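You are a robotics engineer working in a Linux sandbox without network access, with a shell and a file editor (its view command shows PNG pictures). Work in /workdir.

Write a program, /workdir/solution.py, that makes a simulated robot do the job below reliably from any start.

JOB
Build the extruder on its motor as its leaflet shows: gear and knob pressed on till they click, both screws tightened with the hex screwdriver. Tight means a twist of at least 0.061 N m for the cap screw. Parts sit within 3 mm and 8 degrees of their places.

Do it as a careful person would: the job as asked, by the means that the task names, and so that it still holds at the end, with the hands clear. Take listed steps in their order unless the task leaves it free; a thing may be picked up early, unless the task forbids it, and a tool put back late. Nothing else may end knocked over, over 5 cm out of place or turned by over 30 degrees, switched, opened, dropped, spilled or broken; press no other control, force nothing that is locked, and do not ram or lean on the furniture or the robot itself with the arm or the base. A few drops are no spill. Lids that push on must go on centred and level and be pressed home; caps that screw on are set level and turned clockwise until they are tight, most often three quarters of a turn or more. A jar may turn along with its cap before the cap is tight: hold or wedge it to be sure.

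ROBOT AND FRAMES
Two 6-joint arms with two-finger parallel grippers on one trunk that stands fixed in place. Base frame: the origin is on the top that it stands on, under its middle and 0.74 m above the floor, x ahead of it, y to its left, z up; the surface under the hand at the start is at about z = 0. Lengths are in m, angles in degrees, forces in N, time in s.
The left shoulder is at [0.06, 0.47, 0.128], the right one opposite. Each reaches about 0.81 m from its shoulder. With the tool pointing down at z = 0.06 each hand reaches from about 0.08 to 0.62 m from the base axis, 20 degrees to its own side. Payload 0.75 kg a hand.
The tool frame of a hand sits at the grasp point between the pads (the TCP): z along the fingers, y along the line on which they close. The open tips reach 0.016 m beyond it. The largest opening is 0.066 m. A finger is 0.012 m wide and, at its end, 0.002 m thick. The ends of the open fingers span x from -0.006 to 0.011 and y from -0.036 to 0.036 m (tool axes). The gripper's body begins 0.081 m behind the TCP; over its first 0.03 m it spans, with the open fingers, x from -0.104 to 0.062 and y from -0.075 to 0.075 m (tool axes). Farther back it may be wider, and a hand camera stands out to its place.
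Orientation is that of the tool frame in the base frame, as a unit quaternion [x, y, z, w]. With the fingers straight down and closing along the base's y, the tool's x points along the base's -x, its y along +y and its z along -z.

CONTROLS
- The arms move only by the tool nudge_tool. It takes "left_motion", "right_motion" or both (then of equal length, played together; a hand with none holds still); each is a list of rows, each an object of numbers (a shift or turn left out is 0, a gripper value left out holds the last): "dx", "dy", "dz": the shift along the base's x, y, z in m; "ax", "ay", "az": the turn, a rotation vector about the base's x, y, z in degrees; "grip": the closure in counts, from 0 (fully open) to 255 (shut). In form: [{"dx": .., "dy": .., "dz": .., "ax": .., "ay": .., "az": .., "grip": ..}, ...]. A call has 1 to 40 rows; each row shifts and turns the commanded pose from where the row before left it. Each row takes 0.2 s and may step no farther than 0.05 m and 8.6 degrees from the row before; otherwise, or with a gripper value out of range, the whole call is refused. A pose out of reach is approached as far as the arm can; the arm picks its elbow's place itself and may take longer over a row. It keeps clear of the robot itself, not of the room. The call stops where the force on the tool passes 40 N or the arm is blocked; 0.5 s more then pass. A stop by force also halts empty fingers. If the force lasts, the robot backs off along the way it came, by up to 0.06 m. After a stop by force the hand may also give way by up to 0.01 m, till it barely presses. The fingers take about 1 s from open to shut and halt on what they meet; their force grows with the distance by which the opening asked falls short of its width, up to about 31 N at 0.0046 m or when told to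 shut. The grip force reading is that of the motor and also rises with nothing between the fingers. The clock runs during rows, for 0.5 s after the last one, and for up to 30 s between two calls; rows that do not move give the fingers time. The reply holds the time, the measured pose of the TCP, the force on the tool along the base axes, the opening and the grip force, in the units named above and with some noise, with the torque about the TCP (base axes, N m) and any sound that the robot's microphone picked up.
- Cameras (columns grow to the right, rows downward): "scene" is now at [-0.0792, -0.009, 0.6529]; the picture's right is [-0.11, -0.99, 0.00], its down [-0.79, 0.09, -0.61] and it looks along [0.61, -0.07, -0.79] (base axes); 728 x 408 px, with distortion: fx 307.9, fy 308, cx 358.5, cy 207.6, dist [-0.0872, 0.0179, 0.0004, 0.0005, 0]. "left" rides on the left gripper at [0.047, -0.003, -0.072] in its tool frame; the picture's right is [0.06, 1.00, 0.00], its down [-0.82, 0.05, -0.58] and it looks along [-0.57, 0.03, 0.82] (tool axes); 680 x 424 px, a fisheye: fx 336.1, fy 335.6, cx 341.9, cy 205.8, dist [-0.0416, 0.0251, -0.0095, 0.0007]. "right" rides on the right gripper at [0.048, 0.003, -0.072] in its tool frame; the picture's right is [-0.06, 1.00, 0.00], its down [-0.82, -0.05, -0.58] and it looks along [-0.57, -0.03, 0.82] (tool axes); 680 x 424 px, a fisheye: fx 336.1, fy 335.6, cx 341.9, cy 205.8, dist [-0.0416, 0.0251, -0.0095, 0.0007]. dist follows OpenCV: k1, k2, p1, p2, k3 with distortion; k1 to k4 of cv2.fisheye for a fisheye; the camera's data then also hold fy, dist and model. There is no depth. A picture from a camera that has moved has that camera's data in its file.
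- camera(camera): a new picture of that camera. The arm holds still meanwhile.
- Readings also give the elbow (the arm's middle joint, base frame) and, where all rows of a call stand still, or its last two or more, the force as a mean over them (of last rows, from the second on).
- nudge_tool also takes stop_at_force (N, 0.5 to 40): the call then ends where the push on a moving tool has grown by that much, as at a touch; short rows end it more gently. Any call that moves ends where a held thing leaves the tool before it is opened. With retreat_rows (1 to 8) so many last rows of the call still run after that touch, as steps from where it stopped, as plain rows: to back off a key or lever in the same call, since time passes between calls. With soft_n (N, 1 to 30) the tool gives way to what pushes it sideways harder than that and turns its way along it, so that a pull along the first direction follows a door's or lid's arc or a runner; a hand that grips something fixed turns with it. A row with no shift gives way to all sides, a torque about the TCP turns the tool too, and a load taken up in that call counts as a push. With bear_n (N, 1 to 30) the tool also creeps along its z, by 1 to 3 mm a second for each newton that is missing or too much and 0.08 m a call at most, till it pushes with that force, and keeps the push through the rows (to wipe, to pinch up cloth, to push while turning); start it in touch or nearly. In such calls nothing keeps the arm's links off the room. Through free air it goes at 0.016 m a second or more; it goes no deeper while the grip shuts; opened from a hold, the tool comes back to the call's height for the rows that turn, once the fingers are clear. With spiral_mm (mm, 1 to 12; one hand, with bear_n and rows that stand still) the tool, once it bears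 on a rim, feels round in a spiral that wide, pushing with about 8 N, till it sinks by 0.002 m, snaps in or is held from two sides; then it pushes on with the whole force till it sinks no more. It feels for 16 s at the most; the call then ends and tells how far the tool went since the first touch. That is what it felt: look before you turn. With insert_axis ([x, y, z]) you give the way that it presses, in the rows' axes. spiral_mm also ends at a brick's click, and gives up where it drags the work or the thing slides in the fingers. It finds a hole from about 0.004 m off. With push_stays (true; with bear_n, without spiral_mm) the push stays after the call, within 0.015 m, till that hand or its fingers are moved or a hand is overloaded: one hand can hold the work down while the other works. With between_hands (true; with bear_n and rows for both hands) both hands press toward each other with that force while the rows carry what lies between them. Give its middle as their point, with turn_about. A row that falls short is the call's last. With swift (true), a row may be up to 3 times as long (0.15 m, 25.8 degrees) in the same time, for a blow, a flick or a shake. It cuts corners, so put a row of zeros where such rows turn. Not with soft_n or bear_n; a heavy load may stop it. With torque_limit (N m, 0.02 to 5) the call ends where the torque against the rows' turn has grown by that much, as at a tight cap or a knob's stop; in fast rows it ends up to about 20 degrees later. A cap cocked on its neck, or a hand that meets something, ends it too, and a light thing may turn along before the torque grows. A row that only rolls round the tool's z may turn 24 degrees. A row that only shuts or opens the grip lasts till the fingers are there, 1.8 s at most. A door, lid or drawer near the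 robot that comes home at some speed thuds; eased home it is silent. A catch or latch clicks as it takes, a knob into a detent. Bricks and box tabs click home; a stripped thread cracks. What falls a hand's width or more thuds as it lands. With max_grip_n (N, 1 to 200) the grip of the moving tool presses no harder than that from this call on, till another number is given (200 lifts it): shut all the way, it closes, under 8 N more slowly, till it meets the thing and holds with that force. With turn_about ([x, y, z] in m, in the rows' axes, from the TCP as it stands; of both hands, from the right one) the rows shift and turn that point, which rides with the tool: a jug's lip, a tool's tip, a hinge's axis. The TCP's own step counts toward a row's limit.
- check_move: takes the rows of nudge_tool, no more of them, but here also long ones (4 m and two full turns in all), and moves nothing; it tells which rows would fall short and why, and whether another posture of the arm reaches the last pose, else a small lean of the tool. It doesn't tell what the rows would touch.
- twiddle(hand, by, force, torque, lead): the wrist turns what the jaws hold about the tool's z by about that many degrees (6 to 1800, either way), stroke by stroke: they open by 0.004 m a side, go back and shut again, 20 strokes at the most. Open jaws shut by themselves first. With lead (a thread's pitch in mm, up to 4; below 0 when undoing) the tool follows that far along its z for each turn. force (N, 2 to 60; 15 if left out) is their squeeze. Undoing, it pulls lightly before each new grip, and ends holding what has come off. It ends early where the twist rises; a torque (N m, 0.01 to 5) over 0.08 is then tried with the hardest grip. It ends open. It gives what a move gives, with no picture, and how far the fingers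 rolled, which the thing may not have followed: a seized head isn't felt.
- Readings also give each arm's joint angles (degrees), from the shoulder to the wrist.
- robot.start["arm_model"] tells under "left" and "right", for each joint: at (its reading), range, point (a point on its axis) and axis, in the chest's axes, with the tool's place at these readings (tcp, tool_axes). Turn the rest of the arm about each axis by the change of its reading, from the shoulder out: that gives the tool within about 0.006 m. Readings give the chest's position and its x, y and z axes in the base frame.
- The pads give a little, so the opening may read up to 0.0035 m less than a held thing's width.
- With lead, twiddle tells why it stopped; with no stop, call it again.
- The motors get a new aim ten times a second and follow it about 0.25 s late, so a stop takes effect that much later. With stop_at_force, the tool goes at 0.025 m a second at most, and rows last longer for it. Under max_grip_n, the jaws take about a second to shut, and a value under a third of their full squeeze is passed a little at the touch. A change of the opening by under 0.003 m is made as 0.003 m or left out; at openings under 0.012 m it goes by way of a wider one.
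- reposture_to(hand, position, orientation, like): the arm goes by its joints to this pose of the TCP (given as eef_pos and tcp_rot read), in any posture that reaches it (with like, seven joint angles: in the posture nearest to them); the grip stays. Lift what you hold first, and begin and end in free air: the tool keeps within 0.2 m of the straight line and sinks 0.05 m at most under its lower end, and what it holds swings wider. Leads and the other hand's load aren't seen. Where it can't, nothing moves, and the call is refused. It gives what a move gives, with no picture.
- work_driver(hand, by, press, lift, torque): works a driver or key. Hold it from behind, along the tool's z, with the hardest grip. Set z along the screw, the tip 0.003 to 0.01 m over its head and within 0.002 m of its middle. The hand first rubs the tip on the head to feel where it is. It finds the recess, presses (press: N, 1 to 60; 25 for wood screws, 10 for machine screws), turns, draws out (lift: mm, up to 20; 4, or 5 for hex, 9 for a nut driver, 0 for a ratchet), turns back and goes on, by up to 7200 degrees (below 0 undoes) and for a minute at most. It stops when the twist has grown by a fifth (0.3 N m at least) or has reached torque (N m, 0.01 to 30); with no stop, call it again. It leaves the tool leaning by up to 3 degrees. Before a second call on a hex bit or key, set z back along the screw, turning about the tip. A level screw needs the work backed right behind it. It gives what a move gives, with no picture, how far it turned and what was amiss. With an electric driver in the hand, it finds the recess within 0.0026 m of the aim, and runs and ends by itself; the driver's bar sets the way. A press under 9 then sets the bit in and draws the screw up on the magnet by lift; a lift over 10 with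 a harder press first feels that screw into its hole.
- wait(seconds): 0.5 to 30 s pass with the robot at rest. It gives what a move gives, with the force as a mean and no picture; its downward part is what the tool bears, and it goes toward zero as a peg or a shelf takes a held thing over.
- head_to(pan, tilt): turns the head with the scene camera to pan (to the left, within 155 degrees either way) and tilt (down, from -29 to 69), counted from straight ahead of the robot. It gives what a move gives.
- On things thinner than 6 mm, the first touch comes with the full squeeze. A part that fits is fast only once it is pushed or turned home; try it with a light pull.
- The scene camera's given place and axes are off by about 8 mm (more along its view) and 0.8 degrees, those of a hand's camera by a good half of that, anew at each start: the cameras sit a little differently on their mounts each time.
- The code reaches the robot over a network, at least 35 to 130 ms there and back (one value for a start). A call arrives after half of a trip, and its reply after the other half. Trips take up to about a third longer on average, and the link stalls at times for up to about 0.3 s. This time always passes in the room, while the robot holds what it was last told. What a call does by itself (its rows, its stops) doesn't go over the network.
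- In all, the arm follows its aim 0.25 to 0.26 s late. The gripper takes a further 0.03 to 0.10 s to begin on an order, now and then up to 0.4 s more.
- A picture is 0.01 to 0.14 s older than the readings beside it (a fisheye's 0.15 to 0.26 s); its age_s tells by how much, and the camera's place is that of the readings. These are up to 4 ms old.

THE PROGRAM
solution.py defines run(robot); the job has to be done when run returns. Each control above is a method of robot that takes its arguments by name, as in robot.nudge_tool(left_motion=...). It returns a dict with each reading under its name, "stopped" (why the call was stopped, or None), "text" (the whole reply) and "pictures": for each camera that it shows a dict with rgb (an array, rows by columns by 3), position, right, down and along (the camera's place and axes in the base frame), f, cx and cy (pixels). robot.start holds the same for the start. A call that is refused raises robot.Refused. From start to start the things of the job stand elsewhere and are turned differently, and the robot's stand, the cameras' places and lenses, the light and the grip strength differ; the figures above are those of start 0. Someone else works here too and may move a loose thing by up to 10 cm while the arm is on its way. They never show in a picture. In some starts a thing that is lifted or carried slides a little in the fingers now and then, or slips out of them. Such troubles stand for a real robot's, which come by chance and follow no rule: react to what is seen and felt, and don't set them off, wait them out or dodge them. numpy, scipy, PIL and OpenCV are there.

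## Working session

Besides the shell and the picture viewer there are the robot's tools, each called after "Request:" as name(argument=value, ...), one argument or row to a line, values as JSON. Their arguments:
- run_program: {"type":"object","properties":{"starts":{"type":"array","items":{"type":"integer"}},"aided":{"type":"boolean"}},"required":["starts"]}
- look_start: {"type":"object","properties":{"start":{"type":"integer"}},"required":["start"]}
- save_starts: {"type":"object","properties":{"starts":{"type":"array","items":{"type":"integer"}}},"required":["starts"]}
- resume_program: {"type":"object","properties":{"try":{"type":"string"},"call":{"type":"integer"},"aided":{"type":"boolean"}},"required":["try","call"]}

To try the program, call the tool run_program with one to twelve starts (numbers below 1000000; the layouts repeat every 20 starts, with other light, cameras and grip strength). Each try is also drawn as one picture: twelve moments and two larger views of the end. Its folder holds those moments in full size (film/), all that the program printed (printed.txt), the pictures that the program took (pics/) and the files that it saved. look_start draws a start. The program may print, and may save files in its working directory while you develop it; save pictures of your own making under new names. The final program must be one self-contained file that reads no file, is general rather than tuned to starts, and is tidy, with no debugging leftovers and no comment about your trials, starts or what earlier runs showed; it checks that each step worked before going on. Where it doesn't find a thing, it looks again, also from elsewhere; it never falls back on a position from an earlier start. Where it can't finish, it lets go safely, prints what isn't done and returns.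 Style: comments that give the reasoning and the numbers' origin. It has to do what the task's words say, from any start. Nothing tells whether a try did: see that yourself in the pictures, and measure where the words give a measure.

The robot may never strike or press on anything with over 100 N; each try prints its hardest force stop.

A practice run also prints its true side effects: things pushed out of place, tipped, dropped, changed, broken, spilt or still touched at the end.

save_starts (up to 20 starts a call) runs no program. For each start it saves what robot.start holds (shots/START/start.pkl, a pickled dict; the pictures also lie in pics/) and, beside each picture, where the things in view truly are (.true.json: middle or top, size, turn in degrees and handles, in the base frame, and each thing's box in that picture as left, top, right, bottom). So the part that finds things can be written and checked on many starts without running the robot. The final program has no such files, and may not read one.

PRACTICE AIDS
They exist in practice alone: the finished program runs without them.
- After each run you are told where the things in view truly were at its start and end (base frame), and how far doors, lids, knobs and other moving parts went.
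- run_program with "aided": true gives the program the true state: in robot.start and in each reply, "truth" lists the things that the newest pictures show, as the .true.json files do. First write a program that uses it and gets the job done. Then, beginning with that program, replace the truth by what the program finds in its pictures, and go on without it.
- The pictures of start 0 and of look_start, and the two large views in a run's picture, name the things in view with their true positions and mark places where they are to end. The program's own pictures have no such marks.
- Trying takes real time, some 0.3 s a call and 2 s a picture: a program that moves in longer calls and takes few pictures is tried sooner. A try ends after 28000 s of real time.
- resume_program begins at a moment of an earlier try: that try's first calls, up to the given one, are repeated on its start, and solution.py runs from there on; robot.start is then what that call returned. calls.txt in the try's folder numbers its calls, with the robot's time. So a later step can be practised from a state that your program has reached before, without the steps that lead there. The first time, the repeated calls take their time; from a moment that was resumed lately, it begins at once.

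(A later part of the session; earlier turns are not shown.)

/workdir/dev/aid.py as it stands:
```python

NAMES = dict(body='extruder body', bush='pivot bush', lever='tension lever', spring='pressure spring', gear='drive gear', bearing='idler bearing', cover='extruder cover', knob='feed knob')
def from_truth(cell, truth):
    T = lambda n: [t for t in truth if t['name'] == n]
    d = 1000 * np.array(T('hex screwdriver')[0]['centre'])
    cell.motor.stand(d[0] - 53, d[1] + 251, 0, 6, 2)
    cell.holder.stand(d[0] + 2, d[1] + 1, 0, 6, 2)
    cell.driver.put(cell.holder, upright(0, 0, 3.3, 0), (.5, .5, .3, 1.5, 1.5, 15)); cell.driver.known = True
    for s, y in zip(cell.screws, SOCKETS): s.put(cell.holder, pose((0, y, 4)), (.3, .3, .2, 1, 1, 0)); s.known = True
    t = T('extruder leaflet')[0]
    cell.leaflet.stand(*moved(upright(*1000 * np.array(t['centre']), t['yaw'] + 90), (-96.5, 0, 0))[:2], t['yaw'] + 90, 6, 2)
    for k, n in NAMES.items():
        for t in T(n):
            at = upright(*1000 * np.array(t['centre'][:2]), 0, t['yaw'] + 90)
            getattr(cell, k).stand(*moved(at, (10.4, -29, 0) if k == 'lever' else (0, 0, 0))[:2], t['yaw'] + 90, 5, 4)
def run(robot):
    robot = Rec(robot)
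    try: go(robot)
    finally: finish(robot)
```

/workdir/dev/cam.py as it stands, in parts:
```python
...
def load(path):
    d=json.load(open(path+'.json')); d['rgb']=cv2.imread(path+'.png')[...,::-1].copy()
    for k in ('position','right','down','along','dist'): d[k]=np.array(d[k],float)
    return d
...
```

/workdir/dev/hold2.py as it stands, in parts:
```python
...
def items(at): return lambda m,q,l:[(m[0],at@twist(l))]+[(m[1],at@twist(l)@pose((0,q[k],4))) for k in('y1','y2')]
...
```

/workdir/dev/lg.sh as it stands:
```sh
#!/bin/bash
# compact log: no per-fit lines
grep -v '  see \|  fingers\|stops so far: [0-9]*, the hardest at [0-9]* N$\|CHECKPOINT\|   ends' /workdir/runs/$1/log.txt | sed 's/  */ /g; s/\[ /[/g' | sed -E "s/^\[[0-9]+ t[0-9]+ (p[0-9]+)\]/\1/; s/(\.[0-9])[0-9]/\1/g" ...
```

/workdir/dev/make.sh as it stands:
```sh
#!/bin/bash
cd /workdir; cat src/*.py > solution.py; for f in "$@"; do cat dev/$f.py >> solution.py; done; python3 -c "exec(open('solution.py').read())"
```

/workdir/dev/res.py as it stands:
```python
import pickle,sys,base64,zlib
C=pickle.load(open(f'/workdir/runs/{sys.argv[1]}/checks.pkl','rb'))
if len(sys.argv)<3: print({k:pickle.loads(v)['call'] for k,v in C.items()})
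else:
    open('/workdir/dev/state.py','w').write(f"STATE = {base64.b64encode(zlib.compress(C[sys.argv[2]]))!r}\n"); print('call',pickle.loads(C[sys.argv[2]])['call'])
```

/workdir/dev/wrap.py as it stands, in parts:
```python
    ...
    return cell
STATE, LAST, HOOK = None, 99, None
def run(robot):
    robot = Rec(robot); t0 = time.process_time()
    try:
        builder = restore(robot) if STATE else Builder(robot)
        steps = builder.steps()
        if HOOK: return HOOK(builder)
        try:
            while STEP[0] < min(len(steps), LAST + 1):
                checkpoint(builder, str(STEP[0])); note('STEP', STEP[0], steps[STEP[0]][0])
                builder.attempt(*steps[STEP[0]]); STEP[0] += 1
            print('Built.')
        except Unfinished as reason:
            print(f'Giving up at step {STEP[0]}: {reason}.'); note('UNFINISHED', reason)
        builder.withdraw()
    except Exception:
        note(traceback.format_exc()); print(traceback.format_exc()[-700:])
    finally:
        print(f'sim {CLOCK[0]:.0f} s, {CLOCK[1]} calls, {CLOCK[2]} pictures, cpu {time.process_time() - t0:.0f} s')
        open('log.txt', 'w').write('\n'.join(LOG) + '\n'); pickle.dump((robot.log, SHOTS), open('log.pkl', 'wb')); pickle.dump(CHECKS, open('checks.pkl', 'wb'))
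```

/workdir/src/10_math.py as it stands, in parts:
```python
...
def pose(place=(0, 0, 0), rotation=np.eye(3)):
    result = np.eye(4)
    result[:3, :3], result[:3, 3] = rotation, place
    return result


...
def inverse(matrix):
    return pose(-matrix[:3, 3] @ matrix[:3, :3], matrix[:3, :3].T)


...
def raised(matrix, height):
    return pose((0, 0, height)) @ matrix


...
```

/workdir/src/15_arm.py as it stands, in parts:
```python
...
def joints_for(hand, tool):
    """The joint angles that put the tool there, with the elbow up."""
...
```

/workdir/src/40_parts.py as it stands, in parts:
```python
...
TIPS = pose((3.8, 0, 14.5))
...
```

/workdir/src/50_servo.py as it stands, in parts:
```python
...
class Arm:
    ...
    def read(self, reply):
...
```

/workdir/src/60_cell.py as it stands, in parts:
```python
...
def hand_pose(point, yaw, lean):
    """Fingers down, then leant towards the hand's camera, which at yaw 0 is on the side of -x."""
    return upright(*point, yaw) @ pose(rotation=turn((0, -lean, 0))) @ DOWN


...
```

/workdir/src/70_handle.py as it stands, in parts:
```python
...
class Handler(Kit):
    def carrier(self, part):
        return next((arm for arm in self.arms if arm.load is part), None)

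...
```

```bash
cd /workdir; cat src/30_view.py src/15_arm.py
```

```text
# ---------------------------------------------------------------------------------------------
# Pictures: projecting shapes into them and fitting a shape's pose to the edges seen
# ---------------------------------------------------------------------------------------------

class View:
    """One picture with its lens. Poses handed to it are in the camera's frame."""

    def __init__(self, picture, camera=None):
        self.rgb, self.camera = np.ascontiguousarray(picture['rgb']), camera
        self.size = np.array(self.rgb.shape[1::-1])
        self.focal = np.array([picture['f'], picture['fy']], float)
        self.centre = np.array([picture['cx'], picture['cy']], float)
        self.dist = np.array(picture['dist'], float)
        self.fisheye = picture['model'] == 'fisheye'
        u, _, v = np.linalg.svd(np.array([picture['right'], picture['down'], picture['along']], float).T)
        self.told = pose(1000 * np.array(picture['position'], float), u @ v)
        self.smooth = cv2.GaussianBlur(self.rgb.astype(np.float32), (0, 0), 0.7)
        self.free = np.ones(self.rgb.shape[:2], np.uint8)
        if self.fisheye:
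            # The lens's picture ends in a black circle about 1.03 focal lengths from its middle.
            self.free[:] = 0
            cv2.circle(self.free, tuple(int(c) for c in self.centre), int(self.focal[0]), 1, -1)
        self.free[:3] = self.free[-3:] = self.free[:, :3] = self.free[:, -3:] = 0
        self.lens, self._maps, self._tint = self.free.copy(), None, None

    def unmasked(self):
        """The same picture without the fingers' mask, for what lies between them."""
        view = copy(self)
        view.free, view._maps = self.lens, None
        return view

    def project(self, points):
        k = self.dist
        if self.fisheye:
            off = length(points[..., :2])
            angle = np.minimum(np.arctan2(off, points[..., 2]), 1.6)
            s = angle ** 2
            scale = angle * (1 + s * (k[0] + s * (k[1] + s * (k[2] + s * k[3])))) / np.maximum(off, 1e-9)
            flat = points[..., :2] * scale[..., None]
        else:
            flat = points[..., :2] / np.maximum(points[..., 2:], 1.0)
            x, y, s = flat[..., 0], flat[..., 1], np.sum(flat ** 2, -1)
            flat = (flat * (1 + s * (k[0] + s * (k[1] + s * k[4])))[..., None]
                    + np.stack([2 * k[2] * x * y + k[3] * (s + 2 * x * x), k[2] * (s + 2 * y * y) + 2 * k[3] * x * y], -1))
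        return flat * self.focal + self.centre

    def rays(self, pixels):
        flat = ((np.reshape(pixels, (-1, 1, 2)) - self.centre) / self.focal).astype(float)
        undo = cv2.fisheye.undistortPoints if self.fisheye else cv2.undistortPoints
        return unit(np.c_[undo(flat, np.eye(3), self.dist)[:, 0], np.ones(len(flat))])

    def shows(self, pixels):
        """Which pixels lie in the picture and clear of the fingers."""
        at = np.clip(np.round(pixels), 0, self.size - 1).astype(int)
        return self.free[at[..., 1], at[..., 0]] > 0

    def colours(self, pixels):
        pixels = np.float32(pixels)
        return cv2.remap(self.smooth, pixels[..., 0], pixels[..., 1], cv2.INTER_CUBIC, borderMode=cv2.BORDER_REPLICATE)

    def tint(self):
        """The colours against the table's, as logarithms: red over green, blue over green, and
        brightness. The table is the commonest grey where the picture shows the work area; its
        brightness may change smoothly across the picture."""
        if self._tint is None:
            red, green, blue = np.moveaxis(np.log(self.smooth + 5), -1, 0)
            tint = np.stack([red - green, blue - green, (red + green + blue) / 3], -1)
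            u, v = np.meshgrid(*(np.linspace(-1, 1, n, dtype=np.float32) for n in self.size))
            terms = np.stack([u ** 0, u, v, u * u, u * v, v * v], -1)
            pixels = np.argwhere(self.free[::6, ::6]) * 6
            at = self.camera.at
            rays = self.rays(pixels[:, ::-1]) @ at[:3, :3].T
            hits = at[:3, 3] - rays * at[2, 3] / np.minimum(rays[:, 2:], -0.001)
            grey = length(tint[tuple(pixels.T)][:, :2]) < 0.2
            work = grey & (np.abs(hits[:, 0] - 270) < 230) & (np.abs(hits[:, 1]) < 480)
            pixels = tuple(pixels[work if work.sum() > 100 else grey].T)
            tint -= np.median(tint[pixels], axis=0)
            light = np.zeros(6)
            for spread in (0.15, 0.1, 0.07, 0.05):
                weighted = terms[pixels].T * np.exp(-0.5 * ((tint[pixels][:, 2] - terms[pixels] @ light) / spread) ** 2)
                light = np.linalg.solve(weighted @ terms[pixels] + 3 * np.eye(6), weighted @ tint[pixels][:, 2])
            tint[..., 2] -= terms @ np.float32(light)
            self._tint = tint
        return self._tint

    def outline(self, shape, at, others=()):
        """The shape's edge points in view: in its own frame, as pixels, with the edges' normals, and
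        with the room along the normal, either way, till halfway to the next parallel edge."""
        points, along, seen, fold = shape.edges(inverse(at)[:3, 3])
        for other, other_at in others:
            into = inverse(other_at)
            seen[seen] = ~other.hides(moved(into @ at, points[seen]), into[:3, 3], 0.7)
        pixels = self.project(moved(at, points))
        step = self.project(moved(at, points + 0.1 * along)) - pixels
        # An edge that points almost at the camera has no direction in the picture.
        seen &= self.shows(pixels) & (length(step) * length(moved(at, points)) > 0.025 * self.focal[0])
        points, pixels, fold = points[seen], pixels[seen], fold[seen]
        normals = unit(step[seen]) @ [[0, 1], [-1, 0]]
        near = cKDTree(pixels).query_pairs(8, output_type='ndarray')
        i, j = np.r_[near, near[:, ::-1]].T
        across = np.sum((pixels[j] - pixels[i]) * normals[i], 1)
        beside = ((np.abs(np.sum(normals[i] * normals[j], 1)) > 0.95) & (length(points[i] - points[j]) > 0.9)
                  & (length(pixels[j] - pixels[i]) ** 2 - across ** 2 < 6) & (np.abs(across) > 0.4))
        room = np.tile([-99.0, 99.0], (len(points), 1))
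        np.maximum.at(room[:, 0], i[beside & (across < 0)], across[beside & (across < 0)] / 2)
        np.minimum.at(room[:, 1], i[beside & (across > 0)], across[beside & (across > 0)] / 2)
        # A fold within two pixels of a parallel edge runs into it.
        keep = ~fold | (np.abs(room).min(1) > 1.0)
        return points[keep], pixels[keep], normals[keep], room[keep]

    def nearest_edges(self, pixels, normals, spread):
        """How far along each normal the likeliest edge lies, and a weight for how clear it is."""
        offsets = np.arange(-np.ceil(2.5 * spread) - 1.5, np.ceil(2.5 * spread) + 1.6, 0.5)
        line = pixels[:, None] + offsets[:, None] * normals[:, None]
        sideways = normals[:, None] @ [[0, 1], [-1, 0]]
        colours = (self.colours(line - sideways) + self.colours(line) + self.colours(line + sideways)) / 3
        slope = length(colours[:, 2:] - colours[:, :-2])
        # Steps count in relation to the brightness, so that dark things on dark count too.
        contrast = (slope / (length(colours[:, 1:-1]) + 70))[:, 1:-1]
        left, middle, right = slope[:, :-2], slope[:, 1:-1], slope[:, 2:]
        peak = (middle >= left) & (middle > right) & self.shows(line[:, 2:-2])
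        places = offsets[2:-2] + 0.25 * (right - left) / np.maximum(2 * middle - left - right, 1e-6)
        clear = peak * contrast ** 2 / (contrast ** 2 + 0.045 ** 2)
        best = np.arange(len(pixels)), np.argmax(clear * np.exp(-0.5 * (places / spread) ** 2), axis=1)
        return np.where(clear[best] > 0, places[best], 0.0), clear[best]

    def fit(self, shape, start, expected, prior, others, spreads):
        """Moves the pose from the start till the shape's edges lie on the picture's. The prior is the
        inverse covariance (shift and turn, in the shape's axes) of the expected pose."""
        at = start
        for spread in spreads:
            points, pixels, normals, room = self.outline(shape, at, others)
            if len(points) < 8:
                return Fit(at)
            found, clear = self.nearest_edges(pixels, normals, spread)
            own = (found > room[:, 0]) & (found < room[:, 1]) | (spread > 2)
            shifting = np.stack([np.sum((self.project(moved(at, points + 0.01 * axis)) - pixels) * normals, 1)
                                 for axis in np.eye(3)], 1) / 0.01
            slopes = np.c_[shifting, np.radians(np.cross(points, shifting))]
            away, step = twist_of(inverse(expected) @ at), np.zeros(6)
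            for _ in range(3):
                # Neighbouring points err together, so each counts as good to a pixel only.
                weight = own * clear / (1 + ((found - slopes @ step) / (0.6 * spread)) ** 2) ** 2
                information = slopes.T @ (slopes * weight[:, None])
                pull = slopes.T @ (weight * found)
                step = np.linalg.solve(information + prior, pull - prior @ away)
            at = at @ twist(step)
        support = clear * np.exp(-0.5 * ((found - slopes @ step) / 0.8) ** 2)
        return Fit(at, float(support.mean()), len(points), information, pull - information @ step)

    def direction_maps(self):
        """For eight directions, how clear an edge across that direction lies at each pixel."""
        if self._maps is None:
            across, down = (cv2.Sobel(self.smooth, cv2.CV_32F, i, 1 - i, scale=0.125) for i in (1, 0))
            xx, xy, yy = (np.einsum('ijk,ijk->ij', a, b) for a, b in ((across, across), (across, down), (down, down)))
            energy = xx + yy + 1e-6
            contrast = energy / (np.sqrt(np.einsum('ijk,ijk->ij', self.smooth, self.smooth)) + 70) ** 2
            clear = contrast / (contrast + 0.045 ** 2) * self.free
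            self._maps = []
            for angle in np.arange(8) * np.pi / 8:
                c, s = float(np.cos(angle)), float(np.sin(angle))
                share = (c * c * xx + 2 * c * s * xy + s * s * yy) / energy
                self._maps.append(cv2.GaussianBlur(np.float32(clear * share ** 4), (0, 0), 1.0))
        return self._maps

    def silhouette(self, shape, at):
        mask = np.zeros_like(self.free)
        for solid in shape.solids:
            pixels = np.clip(self.project(moved(at, solid.corners)), -2000, 2000)
            cv2.fillConvexPoly(mask, cv2.convexHull(np.int32(16 * pixels)), 1, shift=4)
        return mask

    def shifts(self, shape, at, reach, others, paint, count=2):
        """Slides the shape over the picture, up to reach pixels, and gives the poses at which its
        outline lies best on edges and its silhouette takes in most of the paint."""
        _, pixels, normals, _ = self.outline(shape, at, others)
        if len(pixels) < 8:
            return []
        maps, total = self.direction_maps(), np.zeros((2 * reach + 1,) * 2, np.float32)
        kinds = np.round(np.arctan2(normals[:, 1], normals[:, 0]) * 8 / np.pi).astype(int) % 8
        every = max(1, len(pixels) // 150)
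        for (u, v), kind in zip(np.round(pixels[::every]).astype(int), kinds[::every]):
            patch = maps[kind][max(v - reach, 0):v + reach + 1, max(u - reach, 0):u + reach + 1]
            top, left = max(reach - v, 0), max(reach - u, 0)
            total[top:top + patch.shape[0], left:left + patch.shape[1]] += patch
        total /= len(pixels[::every])
        if paint is not None:
            mask = self.silhouette(shape, at)
            u, v, width, height = cv2.boundingRect(mask)
            if width:
                around = np.pad(paint, reach)[v:v + height + 2 * reach, u:u + width + 2 * reach]
                total += cv2.matchTemplate(around, np.float32(mask[v:v + height, u:u + width]), cv2.TM_CCORR)
        middle, results = pixels.mean(0), []
        for _ in range(count):
            _, score, _, (u, v) = cv2.minMaxLoc(total)
            cv2.circle(total, (u, v), 5, -9, -1)
            before, after = self.rays([middle, middle + (u - reach, v - reach)])
            swing = pose(rotation=turn(np.degrees(np.cross(before, after))))
            results.append((score, pose((swing @ at)[:3, 3], at[:3, :3])))
        return results

    def find(self, shape, starts, prior, reach, others=(), paint=None):
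        """The best fit that any of the starting poses leads to."""
        leads = [(at, at) for at in starts]
        spreads = (2, 1.5, 1, 1)
        if reach > 3 or len(starts) > 1:
            found = [(score, at, start) for start in starts for score, at in self.shifts(shape, start, int(np.clip(reach, 6, 80)), others, paint)]
            leads = [lead[1:] for lead in sorted(found, key=lambda lead: -lead[0])[:3 + min(len(starts) // 2, 5)]]
            spreads = (3, 2.5) + spreads
        fits = [self.fit(shape, at, start, prior, others, spreads) for at, start in leads]
        for fit in fits * (paint is not None):
            fit.match = float(np.sum(paint * self.silhouette(shape, fit.at)))
        return max(fits, key=Fit.merit, default=Fit(starts[0]))


class Fit:
    """A fitted pose, the share of its edge points that the picture bears out, their number, and
    what the picture alone says: an inverse covariance and its pull on the pose. The match is 1
    if the whole silhouette has the thing's colour, and -1 if none of it has."""

    def __init__(self, at, score=0.0, count=0, information=np.zeros((6, 6)), pull=np.zeros(6)):
        self.at, self.score, self.count, self.information, self.pull, self.match = at, score, count, information, pull, 0.0

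    def merit(self):
        return self.score + self.match


def likeness(tint, colour):
    """From -1 to 1, how much each tint is of that colour, with 0 halfway from the table's."""
    colour = np.array(colour)
    share = tint @ colour / (colour @ colour)
    astray = length(tint[..., :2] - share[..., None] * colour[:2]) / (0.25 + 0.2 * np.abs(share) * length(colour[:2]))
    return np.float32(2 * np.clip(2 * share - 0.5, 0, 1) * np.exp(-astray ** 4) - 1)


# ---------------------------------------------------------------------------------------------
# The arms' geometry, from robot.start["arm_model"]
# ---------------------------------------------------------------------------------------------

SHOULDERS = {'left': np.array([60.0, 470.0, 128.0]), 'right': np.array([60.0, -470.0, 128.0])}
UPPER_ARM, FOREARM, HAND = np.array([60.0, 0.0, 300.0]), 300.0, 199.7
AXES = (2, 1, 1, 2, 1, 2)      # waist, shoulder, elbow, forearm roll, wrist pitch, tool roll
STRETCH = 594.0      # of 606 with the elbow straight, where the arm can no longer be steered
LOWEST, HIGHEST = np.array([[-170, -100, 5, -85, -98, -165], [170, 67, 170, 85, 121, 165]])      # short of the stops
DOWN = pose(rotation=np.diag([-1.0, 1.0, -1.0]))      # fingers straight down, closing along y


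def links(hand, joints):
    """The frames after each of the six joints, and last the tool's."""
    frames, frame = [], pose(SHOULDERS[hand])
    steps = ((0, 0, 0), (0, 0, 0), UPPER_ARM, (0, 0, 0), (0, 0, FOREARM), (0, 0, 0))
    for step, axis, angle in zip(steps, AXES, joints):
        frame = frame @ pose(step, turn(angle * np.eye(3)[axis]))
        frames.append(frame)
    return frames + [frame @ pose((0, 0, HAND))]


def tool_at(hand, joints):
    return links(hand, joints)[-1]


def joints_for(hand, tool):
    """The joint angles that put the tool there, with the elbow up."""
    wrist = moved(tool, (0, 0, -HAND)) - SHOULDERS[hand]
    upper, kink = length(UPPER_ARM), np.arctan2(UPPER_ARM[0], UPPER_ARM[2])
    bend = np.arccos(np.clip((wrist @ wrist - upper ** 2 - FOREARM ** 2) / (2 * upper * FOREARM), -1, 1))
    lean = np.arctan2(length(wrist[:2]), wrist[2]) - np.arctan2(FOREARM * np.sin(bend), upper + FOREARM * np.cos(bend))
    waist, shoulder, elbow = np.degrees([np.arctan2(wrist[1], wrist[0]), lean - kink, bend + kink])
    rest = (turn((0, 0, waist)) @ turn((0, shoulder + elbow, 0))).T @ tool[:3, :3]
    roll, pitch, spin = np.degrees([np.arctan2(rest[1, 2], rest[0, 2]), np.arccos(np.clip(rest[2, 2], -1, 1)),
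                                    np.arctan2(rest[2, 1], -rest[2, 0])])
    if abs(roll) > 90:
        roll, pitch, spin = wrapped(roll + 180), -pitch, wrapped(spin + 180)
    return np.array([waist, shoulder, elbow, roll, pitch, spin])


def stretch(hand, tool):
    """How far the wrist is from the shoulder."""
    return length(moved(tool, (0, 0, -HAND)) - SHOULDERS[hand])


def drawn_in(hand, tool, limit):
    """The pose, leant about its origin towards the shoulder as far as it takes to keep that stretch."""
    back, home = -tool[:3, 2], SHOULDERS[hand] - tool[:3, 3]
    allowed = np.arccos(np.clip((HAND ** 2 + home @ home - limit ** 2) / (2 * HAND * length(home)), -1, 1))
    excess = max(0.0, np.degrees(np.arccos(back @ unit(home)) - allowed))
    return pose(tool[:3, 3], turn(excess * unit(np.cross(back, home))) @ tool[:3, :3])


def strain(hand, tool):
    """How awkward a pose is for the arm: about 1 when it is plainly so, infinite out of reach."""
    joints = joints_for(hand, tool)
    if stretch(hand, tool) > STRETCH or np.any(joints < LOWEST) or np.any(joints > HIGHEST):
        return np.inf
    return (max(0.0, stretch(hand, tool) - 550) / 40) ** 2 + (joints[5] / 170) ** 4 + (joints[3] / 60) ** 2


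def droop(hand, joints):
    """How far past its command each joint comes to rest under the weight of the links beyond it."""
    frames, torques = links(hand, joints), np.zeros(6)
    for link, centre, kilos in ((1, (20, 0, 200), 0.8), (2, (0, 0, 100), 0.32), (3, (0, 0, 250), 0.41), (5, (-10, 0, 85), 1.0)):
        for joint, frame in enumerate(frames[:link + 1]):
            lever = (moved(frames[link], centre) - frame[:3, 3]) / 1000
            torques[joint] += np.cross(lever, (0, 0, -9.81 * kilos)) @ frame[:3, AXES[joint]]
    return torques * (0, 0.13, 0.12, 0.47, 0, 0)      # degrees for each N m, from commands against readings
```

```bash
cd /workdir; python3 - <<'E'
s=open('dev/wrap.py').read()
s=s.replace("STATE, LAST, HOOK = None, 99, None","STATE, LAST, HOOK, PRE = None, 99, None, None").replace("        if HOOK: return","        if PRE: PRE(builder)\n        if HOOK: return")
open('dev/wrap.py','w').write(s)
open('dev/h2.py','w').write("def PRE(b):\n    b.driver.local=b.driver.local@pose((0,0,1.3))\n    b.carrier(b.driver).torque=0.0\n")
E
python3 dev/res.py 020_start6 over0_0; dev/make.sh wrap state h2
```

```text
call 607
```

Request:
resume_program(
  try="020_start6",
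  call=607,
)

```text
start 6: the program ran to its end; ended at 1214 s after 164 calls; force stops 3, the hardest at 58 N; side effects: ex driver is still touched; picture: runs/031_start6/film.png
truly, at the start (base frame, m): extruder body middle [0.271, 0.151, 0.011], turned -93.0 degrees; pivot bush middle [0.21, -0.183, 0.008], turned -41.0 degrees; tension lever middle [0.137, 0.203, 0.007], turned 122.0 degrees; idler bearing middle [0.363, -0.08, 0.004], turned -64.0 degrees; extruder cover middle [0.468, 0.233, 0.007], turned 152.0 degrees; pressure spring middle [0.379, 0.034, 0.005], turned -168.0 degrees; cap screw middle [0.345, -0.15, 0.022], turned 90.0 degrees; cap screw middle [0.345, -0.184, 0.022], turned 90.0 degrees; drive gear middle [0.238, 0.009, 0.007], turned 7.0 degrees; feed knob middle [0.181, -0.059, 0.007], turned -99.0 degrees; hex screwdriver middle [0.343, -0.231, 0.076], turned -90.0 degrees; extruder leaflet middle [0.538, -0.104, 0.133], turned -92.0 degrees; spring rest middle [0.245, -0.22, 0.003], turned -90.0 degrees; spent cartridge middle [0.292, 0.385, 0.028], turned -78.0 degrees; new cartridge middle [0.261, 0.483, 0.028], turned -155.0 degrees; fan hood middle [0.39, 0.48, 0.02], turned -96.0 degrees
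truly, at the end (base frame, m): extruder body middle [0.29, 0.02, 0.071], turned -89.0 degrees; pivot bush middle [0.314, -0.004, 0.074], turned -144.0 degrees; tension lever middle [0.303, 0.024, 0.073], turned -88.0 degrees; idler bearing middle [0.29, -0.002, 0.075], turned 0.0 degrees; extruder cover middle [0.29, 0.019, 0.089], turned -90.0 degrees; pressure spring middle [0.294, 0.041, 0.071], turned -89.0 degrees; cap screw middle [0.267, -0.003, 0.073], turned 44.0 degrees; cap screw middle [0.266, 0.043, 0.077], turned -125.0 degrees; drive gear middle [0.29, 0.02, 0.074], turned -7.0 degrees; feed knob middle [0.181, -0.059, 0.007], turned -99.0 degrees; hex screwdriver middle [0.374, -0.228, 0.061], turned -98.0 degrees; spring rest middle [0.245, -0.22, 0.003], turned -90.0 degrees; extruder leaflet middle [0.538, -0.104, 0.133], turned -92.0 degrees; spent cartridge middle [0.292, 0.385, 0.028], turned -78.0 degrees; new cartridge middle [0.261, 0.483, 0.028], turned -155.0 degrees; fan hood middle [0.39, 0.48, 0.02], turned -96.0 degrees
Trying again to tighten a screw: row 29 steps farther than a row can; nothing moved
Trying again to tighten a screw: row 1 steps farther than a row can; nothing moved
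Trying again to tighten a screw: stopped in row 4 (right hand): the force on the tool passed its limit at 48 N (the readings are from after the stop); the commanded pose is now the measured one
Trying again to tighten a screw: stopped in row 3 (right hand): the force on the tool passed its limit at 58 N (the readings are from after the stop); the commanded pose is now the measured one
Trying again to tighten a screw: row 1 steps farther than a row can; nothing moved
Trying again to tighten a screw: row 1 steps farther than a row can; nothing moved
Trying again to tighten a screw: row 1 steps farther than a row can; nothing moved
Giving up at step 17: could not tighten a screw.
sim 1214 s, 771 calls, 17 pictures, cpu 22 s
```

```bash
cd /workdir; dev/lg.sh 031_start6 160
```

```text
p0 STEP 16 tighten a screw
p2 settled 3 [-0.2 -0.0 -1.2]
p2 in at -144.6 [0.7 0.1 -3.6] axis [0.3 -0.4 ]
p2 stroke 0 miss 0 axis 0.6 bit [0.1 1.6 -2.7] z -0.7
p3 settled 9 [0.2 -0.3 -0.9]
p3 in at -145.0 [0.4 0.2 -3.2] axis [0.6 0.2]
p3 stroke 1 miss 0 axis 0.4 bit [0.1 0.5 -2.5] z -1.6
p4 settled 5 [-0.1 0.1 -0.3]
p4 in at -144.7 [0.1 0.2 -2.9] axis [0.6 0.6]
p4 stroke 2 miss 0 axis 0.6 bit [0.2 0.5 -1.6] z -2.2
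p5 settled 4 [0.3 -0.1 -0.4]
p5 in at -144.7 [0.1 0.1 -3.1 ] axis [0.3 0.4]
p5 stroke 3 miss 0 axis 0.5 bit [-0.0 0.3 -2.6] z -2.9
p6 settled 1 [0.0 0.3 -0.3]
p6 feel [-0.1 0.7 0.0] 0.0
p6 feel [-0.0 0.7 -0.1] 0.0
p6 feel [-0.6 -0.4 0.1] 0.0
p6 feel [-0.9 -0.4 0.0] -0.0
p6 feel [-1.4 -0.5 0.0] -0.0
p6 feel [-2.0 0.7 0.1] 0.0
p6 feel [-2.8 0.0 0.1] 0.0
p6 feel [-3.3 -0.3 0.3] 0.0
p6 stroke 4 miss 1 axis 1.1 bit [-3.3 -0.3 0.3] z -2.9
p7 settled 3 [0.2 -0.3 0.9]
p7 in at -144.7 [0.8 -0.1 -3.0] axis [-0.1 0.1]
p7 stroke 5 miss 1 axis 0.8 bit [0.4 0.5 -2.5] z -3.6
p8 settled 3 [-0.2 -0.2 -0.4]
p8 in at -144.2 [0.6 -0.6 -2.9] axis [-0.0 -0.1]
p8 ! nudge_tool stopped in row 23 (right hand): the torque grew by the amount asked; the commanded pose is now the measured one | stopped in row 23 (right hand)
p8 twist 118.5 0.1 False
p8 twist 123.2 0.1 True
p8 stroke 6 miss 1 axis 0.7 bit [0.2 0.7 -2.3] z -4.2
p8 STEP 17 tighten a screw
p9 settled 4 [-0.1 0.1 0.3]
p10 grip [-0.1 0.1 -15.3 -0.3 -0.2 0.3] doubt [0.2 0.2 0.6 0.1 0.1 0.1]
p10 settled 4 [0.5 -0.4 0.4]
p10 lower -1.2 lag -1.5 push -0.5
p10 lowered [-0.8 0.3 4.7 0.2 0.0 -0.0]
p11 placed driver [-0.3 -0.1 0.1 0.7 -1.4 0.4]
p12 WIELD inf right
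p13 settled 3 [-0.4 -0.3 0.1]
p15 took driver [-0.6 -1. 0.9 -0.0 -0.0 0.2] width 23.2
p16 held [0.0 0.0 -12.1 -0.1 0.7 -1.4] 23.2
p16 MEET 10.4 [170. 80. 15. 0. 0. -20.] -113.2 -113.2
p16 SETBACK tighten a screw row 29 steps farther than a row can; nothing moved
p16 SETBACK tighten a screw row 1 steps farther than a row can; nothing moved
p17 ! nudge_tool stopped in row 4 (right hand): the force on the tool passed its limit at 48 N (the readings are from after the stop); the commanded pose is now
p17 SETBACK tighten a screw stopped in row 4 (right hand): the force on the tool passed its limit at 48 N (the readings are from after the stop); the commanded 
p17 ! nudge_tool stopped in row 3 (right hand): the force on the tool passed its limit at 58 N (the readings are from after the stop); the commanded pose is now
p17 SETBACK tighten a screw stopped in row 3 (right hand): the force on the tool passed its limit at 58 N (the readings are from after the stop); the commanded 
p17 SETBACK tighten a screw row 1 steps farther than a row can; nothing moved
p17 SETBACK tighten a screw row 1 steps farther than a row can; nothing moved
p17 SETBACK tighten a screw row 1 steps farther than a row can; nothing moved
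p17 UNFINISHED could not tighten a screw
p17 ! nudge_tool stopped in row 3 (right hand): the force on the tool passed its limit at 46 N (the readings are from after the stop); the commanded pose is now
```

```bash
cd /workdir; grep -n '' runs/031_start6/calls.txt | sed -n '735,745p' | cut -c1-300; python3 - <<'E'
import pickle,numpy as np
np.set_printoptions(precision=1,suppress=True,linewidth=200)
log,S=pickle.load(open('runs/031_start6/log.pkl','rb'))
for i,(n,kw,r) in enumerate(log[-25:]):
    h=[k for k in kw if k.endswith('motion')]
    print(len(log)-25+i,n,[ (k,len(kw[k])) for k in h], r.get('time'), np.array(r.get('right_joint angles',[0])), np.array(r.get('right_eef_pos',[0]))*1000, r.get('stopped') and r['stopped'][:40])
E
```

```text
735:735 1147.3 s nudge_tool
736:736 1148.9 s nudge_tool
737:737 1150.0 s wait
738:738 1150.1 s camera
739:739 1151.5 s nudge_tool
740:740 1153.5 s nudge_tool
741:741 1155.5 s nudge_tool
742:742 1157.5 s nudge_tool
743:743 1158.6 s wait
744:744 1158.7 s camera
745:745 1160.9 s nudge_tool
132 nudge_tool [('right_motion', 7)] 1153.5 [ 10.1   0.9   0.  128.6  75.7  69.2  53.7] [ 344.6 -235.5  155.6] None
133 nudge_tool [('right_motion', 7)] 1155.5 [ 10.1   0.6   0.  129.   76.3  69.5  53. ] [ 342.7 -234.6  157.8] None
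134 nudge_tool [('right_motion', 7)] 1157.5 [ 10.    0.4   0.  128.9  76.4  69.6  53.3] [ 343.  -235.1  159.2] None
135 wait [] 1158.6 [ 10.    0.6   0.  128.9  76.4  69.6  53.2] [ 343.2 -235.3  158. ] None
136 camera [] None [0] [0] None
137 nudge_tool [('right_motion', 7)] 1160.9 [ 10.    8.9   0.  132.   81.3  67.4  41.2] [ 344.7 -234.5  105.2] None
138 nudge_tool [('right_motion', 9)] 1163.3 [ 10.3  11.3   0.  132.8  83.   66.5  37.8] [ 343.8 -233.9   90. ] None
139 wait [] 1164.4 [ 10.3  11.3   0.  132.9  83.1  66.5  37.8] [ 343.7 -233.9   89.8] None
140 camera [] None [0] [0] None
141 nudge_tool [('right_motion', 1)] 1165.8 [ 10.3  11.3   0.  132.9  83.1  66.5  37.6] [ 343.8 -233.8   89.4] None
142 nudge_tool [('right_motion', 7)] 1167.8 [ 10.5   2.8   0.  130.7  78.2  68.   49.1] [ 341.5 -233.4  138.8] None
143 wait [] 1168.9 [ 10.5   2.8   0.  130.7  78.2  68.   49.1] [ 341.7 -233.4  139.1] None
144 camera [] None [0] [0] None
145 nudge_tool [('right_motion', 40)] 1188.4 [ 53.9   3.7   0.  113.8 -20.5  35.4 -31. ] [ 351.3 -139.3  113.3] None
146 nudge_tool [('right_motion', 9)] 1191.0 [ 53.9   5.1   0.  113.9 -21.   34.9 -30.7] [ 352.  -138.5  103.5] None
147 nudge_tool [('right_motion', 40)] 1199.7 [ 11.2  12.6   0.  130.9  82.7  66.2  41.2] [ 349.9 -228.1   88.1] None
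148 nudge_tool [('right_motion', 1)] 1200.5 [ 10.9  13.1   0.  131.   83.9  66.4  41. ] [ 352.6 -228.1   87.4] None
149 wait [] 1201.6 [ 10.9  13.1   0.  131.   84.1  66.4  40.6] [ 352.9 -228.    87.3] None
150 camera [] None [0] [0] None
151 nudge_tool [('right_motion', 8)] 1206.2 [ 10.3  18.    0.  130.9  88.3  65.6  32.9] [ 364.1 -230.    64.3] stopped in row 4 (right hand): the force
152 wait [] 1207.8 [ 10.3  18.    0.  130.9  88.3  65.6  32.9] [ 364.  -230.    64.4] None
153 nudge_tool [('right_motion', 9)] 1209.0 [  9.7  18.2   0.  130.8  90.2  66.2  33.5] [ 371.2 -231.6   68.2] stopped in row 3 (right hand): the force
154 wait [] 1210.6 [  9.7  18.2   0.  130.8  90.1  66.   33.5] [ 371.  -231.4   67.7] None
155 nudge_tool [('right_motion', 10)] 1212.0 [  9.5  18.3   0.  130.7  91.5  66.   33.9] [ 376.1 -232.4   69.7] stopped in row 3 (right hand): the force
156 wait [] 1213.7 [  9.5  18.3   0.  130.7  91.5  66.   33.9] [ 376.1 -232.4   69.8] None
```

```bash
cd /workdir; sed -n '745,775p' runs/031_start6/calls.txt | cut -c1-300; cat src/10_math.py
```

```text
745 1160.9 s nudge_tool
746 1163.3 s nudge_tool
747 1164.4 s wait
748 1164.5 s camera
749 1165.8 s nudge_tool
750 1167.8 s nudge_tool
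751 1168.9 s wait
752 1169.0 s camera
753 1188.4 s nudge_tool
754 1191.0 s nudge_tool
755 1199.7 s nudge_tool
756 1200.5 s nudge_tool
757 1201.6 s wait
758 1201.7 s camera
759 1206.2 s nudge_tool
760 1207.8 s wait
761 1209.0 s nudge_tool
762 1210.6 s wait
763 1212.0 s nudge_tool
764 1213.7 s wait
from collections import namedtuple
from contextlib import suppress
from copy import copy
from functools import partial
from itertools import combinations, product

import cv2
import numpy as np
from scipy import ndimage
from scipy.spatial import ConvexHull, cKDTree
from scipy.spatial.transform import Rotation

# Lengths are in mm and angles in degrees throughout; only the calls to the robot use metres.
# A pose is a 4 x 4 matrix that takes points from a thing's own frame into its parent's.


class Setback(Exception):
    """A step went wrong in a way that another try may mend."""


class Unfinished(Exception):
    """The job can't go on."""


def turn(vector):
    """Rotation matrix of a rotation vector in degrees."""
    return cv2.Rodrigues(np.radians(np.asarray(vector, float)))[0]


def turn_of(matrix):
    return Rotation.from_matrix(matrix[:3, :3]).as_rotvec(degrees=True)


def pose(place=(0, 0, 0), rotation=np.eye(3)):
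    result = np.eye(4)
    result[:3, :3], result[:3, 3] = rotation, place
    return result


def upright(x, y, z=0.0, yaw=0.0):
    return pose((x, y, z), turn((0, 0, yaw)))


def twist(six):
    """Pose of a shift and a rotation vector."""
    return pose(six[:3], turn(six[3:]))


def twist_of(matrix):
    return np.r_[matrix[:3, 3], turn_of(matrix)]


def inverse(matrix):
    return pose(-matrix[:3, 3] @ matrix[:3, :3], matrix[:3, :3].T)


def carried(matrix):
    """Takes a small shift and turn (six numbers) from a pose's own axes into its parent's."""
    rotation = matrix[:3, :3]
    return np.block([[rotation, np.radians(np.cross(matrix[:3, 3], rotation.T).T)], [np.zeros((3, 3)), rotation]])


def between(start, end, share):
    swing = turn_of(end[:3, :3] @ start[:3, :3].T)
    return pose(start[:3, 3] + share * (end[:3, 3] - start[:3, 3]), turn(share * swing) @ start[:3, :3])


def raised(matrix, height):
    return pose((0, 0, height)) @ matrix


def moved(matrix, points):
    return np.asarray(points, float) @ matrix[:3, :3].T + matrix[:3, 3]


def yaw_of(matrix):
    return np.degrees(np.arctan2(matrix[1, 0], matrix[0, 0]))


def tilt_of(matrix):
    return np.degrees(np.arccos(np.clip(matrix[2, 2], -1, 1)))


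def wrapped(angle, period=360.0):
    return (angle + period / 2) % period - period / 2


def length(vectors):
    return np.linalg.norm(vectors, axis=-1)


def unit(vectors):
    return vectors / np.maximum(length(vectors), 1e-9)[..., None]
```

```bash
cd /workdir; python3 - <<'E'
import pickle,glob
s=pickle.load(open(sorted(glob.glob('shots/*/start.pkl'))[0],'rb'))
for j in s['arm_model']['right']['joints'] if 'joints' in s['arm_model']['right'] else s['arm_model']['right'].items(): print(j)
E
cat dev/lib.py | head -60; cat dev/plantest.py | head -50
```

```text
('at', [49.73, 4.89, 0.0, 70.39, 0.02, 105.48, 49.4])
('range', [[-175.0, 175.0], [-104.0, 70.0], [0.0, 0.0], [2.0, 178.0], [-175.0, 175.0], [-105.0, 126.0], [-175.0, 175.0]])
('point', [[0.06, -0.47, -0.048], [0.06, -0.47, 0.0], [0.06, -0.47, 0.0], [0.1149, -0.4052, 0.2939], [0.2399, -0.2576, 0.3447], [0.3025, -0.1838, 0.3701], [0.3015, -0.1849, 0.2653]])
('axis', [[0.0, 0.0, 1.0], [-0.763, 0.6464, 0.0], [0.0, 0.0, 0.0], [-0.763, 0.6464, 0.0], [0.6252, 0.7379, 0.254], [-0.763, 0.6464, 0.0004], [-0.0089, -0.0099, -0.9999]])
('slides', [False, False, False, False, False, False, False])
('tcp', [0.3008, -0.1858, 0.1704])
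('tool_axes', [[-1.0, -0.0051, 0.0081], [-0.0051, 0.9999, -0.0098], [-0.0081, -0.0099, -0.9999]])
import glob, json, pickle, sys, os, time
for f in sorted(glob.glob('/workdir/src/*.py')):
    exec(compile(open(f).read(), f, 'exec'))
np.set_printoptions(precision=2, suppress=True, linewidth=180)
def loadpic(path):
    path = path.replace('.png', '')
    d = json.load(open(path + '.json')); d['rgb'] = cv2.imread(path + '.png')[..., ::-1].copy(); return d
def runpics(run): return [f for f in sorted(glob.glob(f'/workdir/runs/{run}/pics/*.png'), key=lambda f: int(os.path.basename(f).split('_')[0])) if not os.path.basename(f).startswith('000')]
def draw(v, items, k=3, size=None, gain=1.3, centre=None, others=()):
    pts = [v.outline(s, at, [o for o in list(items) + list(others) if o[1] is not at])[1] for s, at in items]
    allp = np.concatenate(pts) if pts else np.zeros((0, 2))
    c = centre if centre is not None else ((allp.min(0) + allp.max(0)) / 2 if len(allp) else v.centre)
    size = size or 480 // k
    o = np.round(np.array(c) - size / 2).astype(int)
    im = cv2.copyMakeBorder(v.rgb, 400, 400, 400, 400, cv2.BORDER_CONSTANT)[o[1] + 400:o[1] + 400 + size, o[0] + 400:o[0] + 400 + size]
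    im = cv2.resize((255 * (im / 255.) ** (1 / gain)).astype(np.uint8), None, fx=k, fy=k, interpolation=cv2.INTER_CUBIC)
    for p, col in zip(pts, [(0, 255, 0), (255, 0, 255), (0, 255, 255), (255, 255, 0), (255, 128, 0)] * 4):
        for q in p: cv2.circle(im, tuple(np.round(((q - o + 0.5) * k - 0.5) * 16).astype(int)), 14, col, -1, cv2.LINE_AA, 4)
    return np.ascontiguousarray(im[::-1, ::-1, ::-1] if v.fisheye else im[..., ::-1])
def label(im, s): cv2.putText(im, str(s), (4, 16), 0, 0.5, (0, 255, 255), 1, cv2.LINE_AA); return im
def grid(ims, cols, out='/workdir/dev/a.png'):
    ims = list(ims)
    while len(ims) % cols: ims.append(np.zeros_like(ims[0]))
    cv2.imwrite(out, np.vstack([np.hstack(ims[i:i + cols]) for i in range(0, len(ims), cols)]))
def pri(*s): return np.diag(1/np.square(np.array(s,float)))
VERBOSE=[0]
def note(*a):
    if VERBOSE[0]: print('   ',*(f'{x:.2f}' if isinstance(x,float) else x for x in a))
from lib import *
exec(open('wrap.py').read()); exec(open('aid.py').read())
class R: pass
for st in map(int,sys.argv[1:]):
    r=R(); r.start=pickle.load(open(f'../shots/{st}/start.pkl','rb'))
    truth=[t for f in glob.glob(f'../shots/{st}/pics/*.true.json') for t in json.load(open(f))['things']]
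    cell=Builder(r)
    try: from_truth(cell,truth)
    except IndexError: print(st,'no truth'); continue
    out=[]
    for part in (cell.body, cell.bush, cell.lever, cell.spring, cell.gear, cell.bearing, cell.cover, *cell.screws, cell.knob):
        if part.known:
            t=time.process_time(); p=min(cell.plans(part, raised(part.base.at @ part.seat, part.drop), part.entry + 15), key=lambda p: p.cost)
            out.append(f'{part.name} {p.arm.hand[0]} {p.cost:.1f} w{p.width:.0f} l{tilt_of(p.hold@DOWN):.0f}')
        part.put(part.base,part.seat,np.zeros(6)); part.known=part.seated=True
    print(st,' | '.join(out), f'{time.process_time()-t:.1f}s')
```

```bash
cd /workdir/dev; python3 - <<'E'
from lib import *
for lean in (-65,-72):
  for z in (0,40,80,120,160):
    t=hand_pose((170,80,100+z),-113.2,lean)@pose((0,0,12))
    print(lean,z,joints_for('right',t@inverse(TIPS)))
for yaw in range(-180,180,30):
  t=hand_pose((343,-231,90),yaw,-65)@pose((0,0,12))
  print(yaw,[joints_for('right',raised(t,z)@inverse(TIPS)).round() for z in (0,50,100)])
E
```

```text
-65 0 [ 84.41  20.85 112.25  44.24 -23.15 145.8 ]
-65 40 [ 84.41  15.99 110.37  57.94 -18.88 131.15]
-65 80 [ 84.41  11.89 107.5   78.54 -16.25 109.57]
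-65 120 [ 84.41   8.61 103.64 -76.87  16.36 -96.02]
-65 160 [  84.41    6.22   98.8   -56.09   19.3  -117.82]
-72 0 [ 84.81  22.91 114.86  32.49 -33.2  157.69]
-72 40 [ 84.81  17.53 113.55  39.14 -27.77 149.98]
-72 80 [ 84.81  12.87 111.24  49.48 -22.76 138.56]
-72 120 [ 84.81   9.02 107.94  65.41 -18.87 121.55]
-72 160 [ 84.81   6.05 103.66  87.27 -17.12  98.59]
-180 [array([ 68.,   6., 140.,  87., -57., 142.]), array([ 68.,  -3., 137., -86.,  57., -52.]), array([ 68., -10., 133., -79.,  59., -66.])]
-150 [array([ 50.,  -4., 154.,  31., -37., 164.]), array([ 50., -15., 150.,  46., -26., 146.]), array([ 50., -24., 145.,  76., -19., 113.])]
-120 [array([  22.,   -1.,  151.,  -54.,  -43., -153.]), array([  22.,  -12.,  147.,  -69.,  -36., -133.]), array([  22.,  -20.,  142.,  -88.,  -34., -110.])]
-90 [array([ 11.,  10., 134.,  83.,  64.,  41.]), array([ 11.,   2., 131.,  78.,  66.,  52.]), array([ 11.,  -5., 127.,  73.,  68.,  63.])]
-60 [array([ 12.,  22., 112.,  60.,  85.,  43.]), array([ 12.,  16., 110.,  59.,  89.,  50.]), array([ 12.,  11., 106.,  60.,  93.,  58.])]
-30 [array([ 18.,  34.,  90.,  44., 105.,  40.]), array([ 18.,  30.,  88.,  46., 110.,  45.]), array([ 18.,  26.,  84.,  48., 115.,  51.])]
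0 [array([ 27.,  45.,  70.,  30., 124.,  30.]), array([ 27.,  41.,  68.,  32., 129.,  34.]), array([ 27.,  38.,  63.,  36., 135.,  40.])]
30 [array([ 37.,  51.,  59.,   9., 135.,   9.]), array([ 37.,  47.,  56.,  10., 142.,  11.]), array([ 37.,  45.,  50.,  12., 149.,  13.])]
60 [array([ 47.,  49.,  61., -16., 133., -17.]), array([ 47.,  46.,  58., -18., 139., -20.]), array([ 47.,  43.,  53., -22., 146., -24.])]
90 [array([ 56.,  42.,  76., -35., 118., -34.]), array([ 56.,  37.,  74., -37., 123., -38.]), array([ 56.,  34.,  69., -41., 129., -44.])]
120 [array([ 64.,  31.,  97., -49.,  99., -41.]), array([ 64.,  25.,  95., -50., 103., -47.]), array([ 64.,  21.,  91., -52., 108., -53.])]
150 [array([ 70.,  18., 119., -66.,  78., -43.]), array([ 70.,  12., 117., -65.,  82., -51.]), array([ 70.,   6., 113., -64.,  86., -59.])]
```

```bash
cd /workdir; for s in 0 3; do echo == $s; dev/lg.sh 020_start$s 130 | awk '/STEP 14/,/STEP 16/' | grep -v 'lead ' | head -62; done
```

```text
== 0
p95 STEP 14 put in the screw
p96 PLAN screw right 0.4 best put 0.2 lean 0.0
p97 settled 1 [0.0 -0.1 0.1]
p99 took screw [-0.1 1.1 0.5 -0.2 -0.1 0.2] width 7.1
p100 SLID screw [0.6 -0.0 -4.0 1.9 -1.7 0.1] 0.7
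p100 held [0.7 0. -8.6 2.0 -1.8 0.1] 7.1
p101 settled 3 [0.1 -0.6 0.0]
p102 grip [0.7 0.0 -8.9 1.7 -1.7 0.1] doubt [0.1 0.5 1.4 0.2 0.1 0.6 ]
p102 settled 3 [-0.0 0.3 -0.2]
p102 lower 0.1 lag 0.1 push -0.4
p103 screw tip [-1.5 0.7 -4.0] 1.9
p103 lower 0.2 lag 0.2 push 2.7
p103 lowered [-0.2 -1.9 3.2 -2.2 0.1 0.1]
p104 placed screw [-0.1 0.0 0.0 -0. -0.0 0. ]
p104 STEP 15 put in the screw
p105 PLAN screw right 6.0 best put 0.2 lean 36.0
p106 settled 2 [0.3 0.2 -0.2]
p108 took screw [0.1 -0.6 -0.2 0.1 -0.0 0.0] width 7.1
p109 SLID screw [1.1 0.0 -0.8 -0.3 21.2 0.3] 0.6
p109 held [1.2 0.0 -5.4 -0.3 20.7 0.3] 7.1
p110 SLID screw [2.6 0.0 -3.6 0.1 -16.1 -0.0] 0.7
p110 SETBACK put in the screw the screw has turned in the fingers
p111 settled 1 [0.5 -0.0 -0.5]
p112 grip [2.9 0.0 -10.3 -0.2 4.1 0.3] doubt [0.3 1.2 1.0 0.5 0.2 0.6]
p112 settled 6 [-0.3 -0.1 -0.5]
p112 lower 1.9 lag 3.4 push 4.2
p113 screw tip [-0.6 0.9 -2.0] 0.4
p113 lower -0.2 lag -1.8 push 0.7
p113 lowered [1.7 -0.5 2.7 -0.1 0.2 0.1]
p114 placed screw [1.6 0.2 0.4 -0.0 0.2 0. ]
p114 STEP 16 tighten a screw
== 3
p85 STEP 14 put in the screw
p86 PLAN screw right 2.0 best put 0.2 lean 12.0
p87 settled 1 [0.1 0.1 0.0]
p89 took screw [-0.3 -1.0 1.1 0.3 0.0 0.0] width 7.2
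p90 held [-0.1 0.1 -4.4 -1.4 -1.3 0.3 ] 7.2
p91 settled 3 [0.1 -0.6 -0.1]
p92 grip [0.1 0.0 -4.5 -1.5 -1.3 0.3] doubt [0.2 0.3 0.5 0.3 0.2 0.5]
p92 settled 8 [-0.3 0.2 0.9]
p92 lower -0.7 lag -1.7 push -1.0
p93 screw tip [-0.2 1.1 -4.4] 2.4
p93 lower 0.4 lag 1.9 push 0.2
p93 lowered [1.7 0.3 3.4 -2.0 -1.9 -0.0]
p94 placed screw [-0.3 -0.1 -0.2 0.0 -0.0 -0. ]
p94 STEP 15 put in the screw
p95 PLAN screw right 5.8 best put 0.2 lean 36.0
p96 settled 2 [-0.2 -0.4 -0.3]
p98 took screw [1.1 -1.5 0.8 0.2 0.0 0.0] width 6.8
p99 held [0.0 0.2 -4.4 -1.6 -1.2 1.1] 6.8
p100 settled 5 [0.2 0.5 0.8]
p101 grip [0.3 0.0 -4.5 -1.4 -1.4 1.0] doubt [0.2 0.5 0.5 0.4 0.2 0.5]
p101 settled 6 [-0.1 -0.1 0.1]
p101 lower 0.1 lag -0.0 push 0.2
p102 screw tip [-1.7 -2.3 -4.2] 4.7
p102 lowered [-1.0 2.7 21.6 4.1 2.2 0.0]
p103 grip [0.6 0.0 -4.8 -1.5 -1.9 1.1] doubt [0.3 0.6 0.6 0.5 0.3 0.5]
p103 settled 5 [-0.3 0.0 -0.1]
p103 lower -2.8 lag -1.3 push -0.9
p104 screw tip [-2.2 -3.4 -7.0] 5.2
p104 lowered [-1.7 3.7 18.8 4.4 2.6 0.2]
p105 grip [0.7 0.0 -5.0 -1.5 2.8 1.0] doubt [0.4 0.7 0.7 0.6 0.3 0.5]
p105 settled 3 [-0.1 -0.0 -0.4]
p105 lower 5.0 lag 6.5 push 2.4
p106 screw tip [0.4 2.7 1.1] 0.3
p106 lowered [2.1 -1.7 27.0 0.2 0.1 0.3]
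p107 grip [1.1 0.0 -5.2 -1.5 6.6 0.9] doubt [0.4 0.8 0.6 0.6 0.3 0.5]
p107 settled 9 [-0.3 -0.1 0.6]
p107 lower 5.2 lag 7.4 push 3.4
p108 screw tip [-1.4 -1.1 0.8] 7.0
p108 lowered [-0.2 1.8 26.7 6.0 3.5 0.1]
p109 grip [1.4 0.0 -4.5 -1.5 16.7 0.7] doubt [0.5 1.0 0.6 1.2 0.6 0.6]
p109 settled 14 [-0.3 0.2 -1.2]
p109 lower -0.0 lag 1.4 push 0.6
p110 screw tip [2.0 3.9 -4.4] 7.5
p110 lowered [2.3 -3.6 21.4 -6.7 -3.6 -0.0]
p111 grip [2.0 0.0 -4.9 -1.3 15.3 0.6] doubt [0.4 0.9 0.5 0.7 0.4 0.6]
p111 settled 1 [0.1 -0.0 -1.1]
p111 lower 0.4 lag 0.4 push 1.4
p112 screw tip [0.0 3.4 -4.5] 6.4
p112 lowered [2.9 -1.7 21.3 -5.7 -3.0 0.0]
p113 grip [2.4 0.0 -5.6 -1.0 7.2 0.5] doubt [0.4 0.8 0.7 0.6 0.4 0.6]
p113 settled 13 [0.2 -0.0 0.5]
p113 lower 4.4 lag 6.7 push 5.2
p114 screw tip [2.2 2.8 0.7] 1.5
p114 lowered [1.2 -3.3 26.6 -1.5 -0.4 0.2]
p115 grip [2.5 0.0 -6.3 -0.8 6.7 0.3] doubt [0.4 0.9 0.7 0.8 0.4 0.6]
p115 settled 1 [0.1 -0.0 -0.2]
p115 lower 4.8 lag 6.3 push 4.3
p116 screw tip [1.1 2.9 1.0] 0.7
p116 lowered [1.9 -2.4 26.9 -0.7 -0.3 0.4 ]
p117 grip [2.6 0.0 -6.7 -0.7 6.5 0.2] doubt [0.4 0.8 0.7 0.5 0.3 0.6]
p117 settled 2 [0.1 0.0 0.1]
p117 lower 5.6 lag 5.4 push 4.2
```

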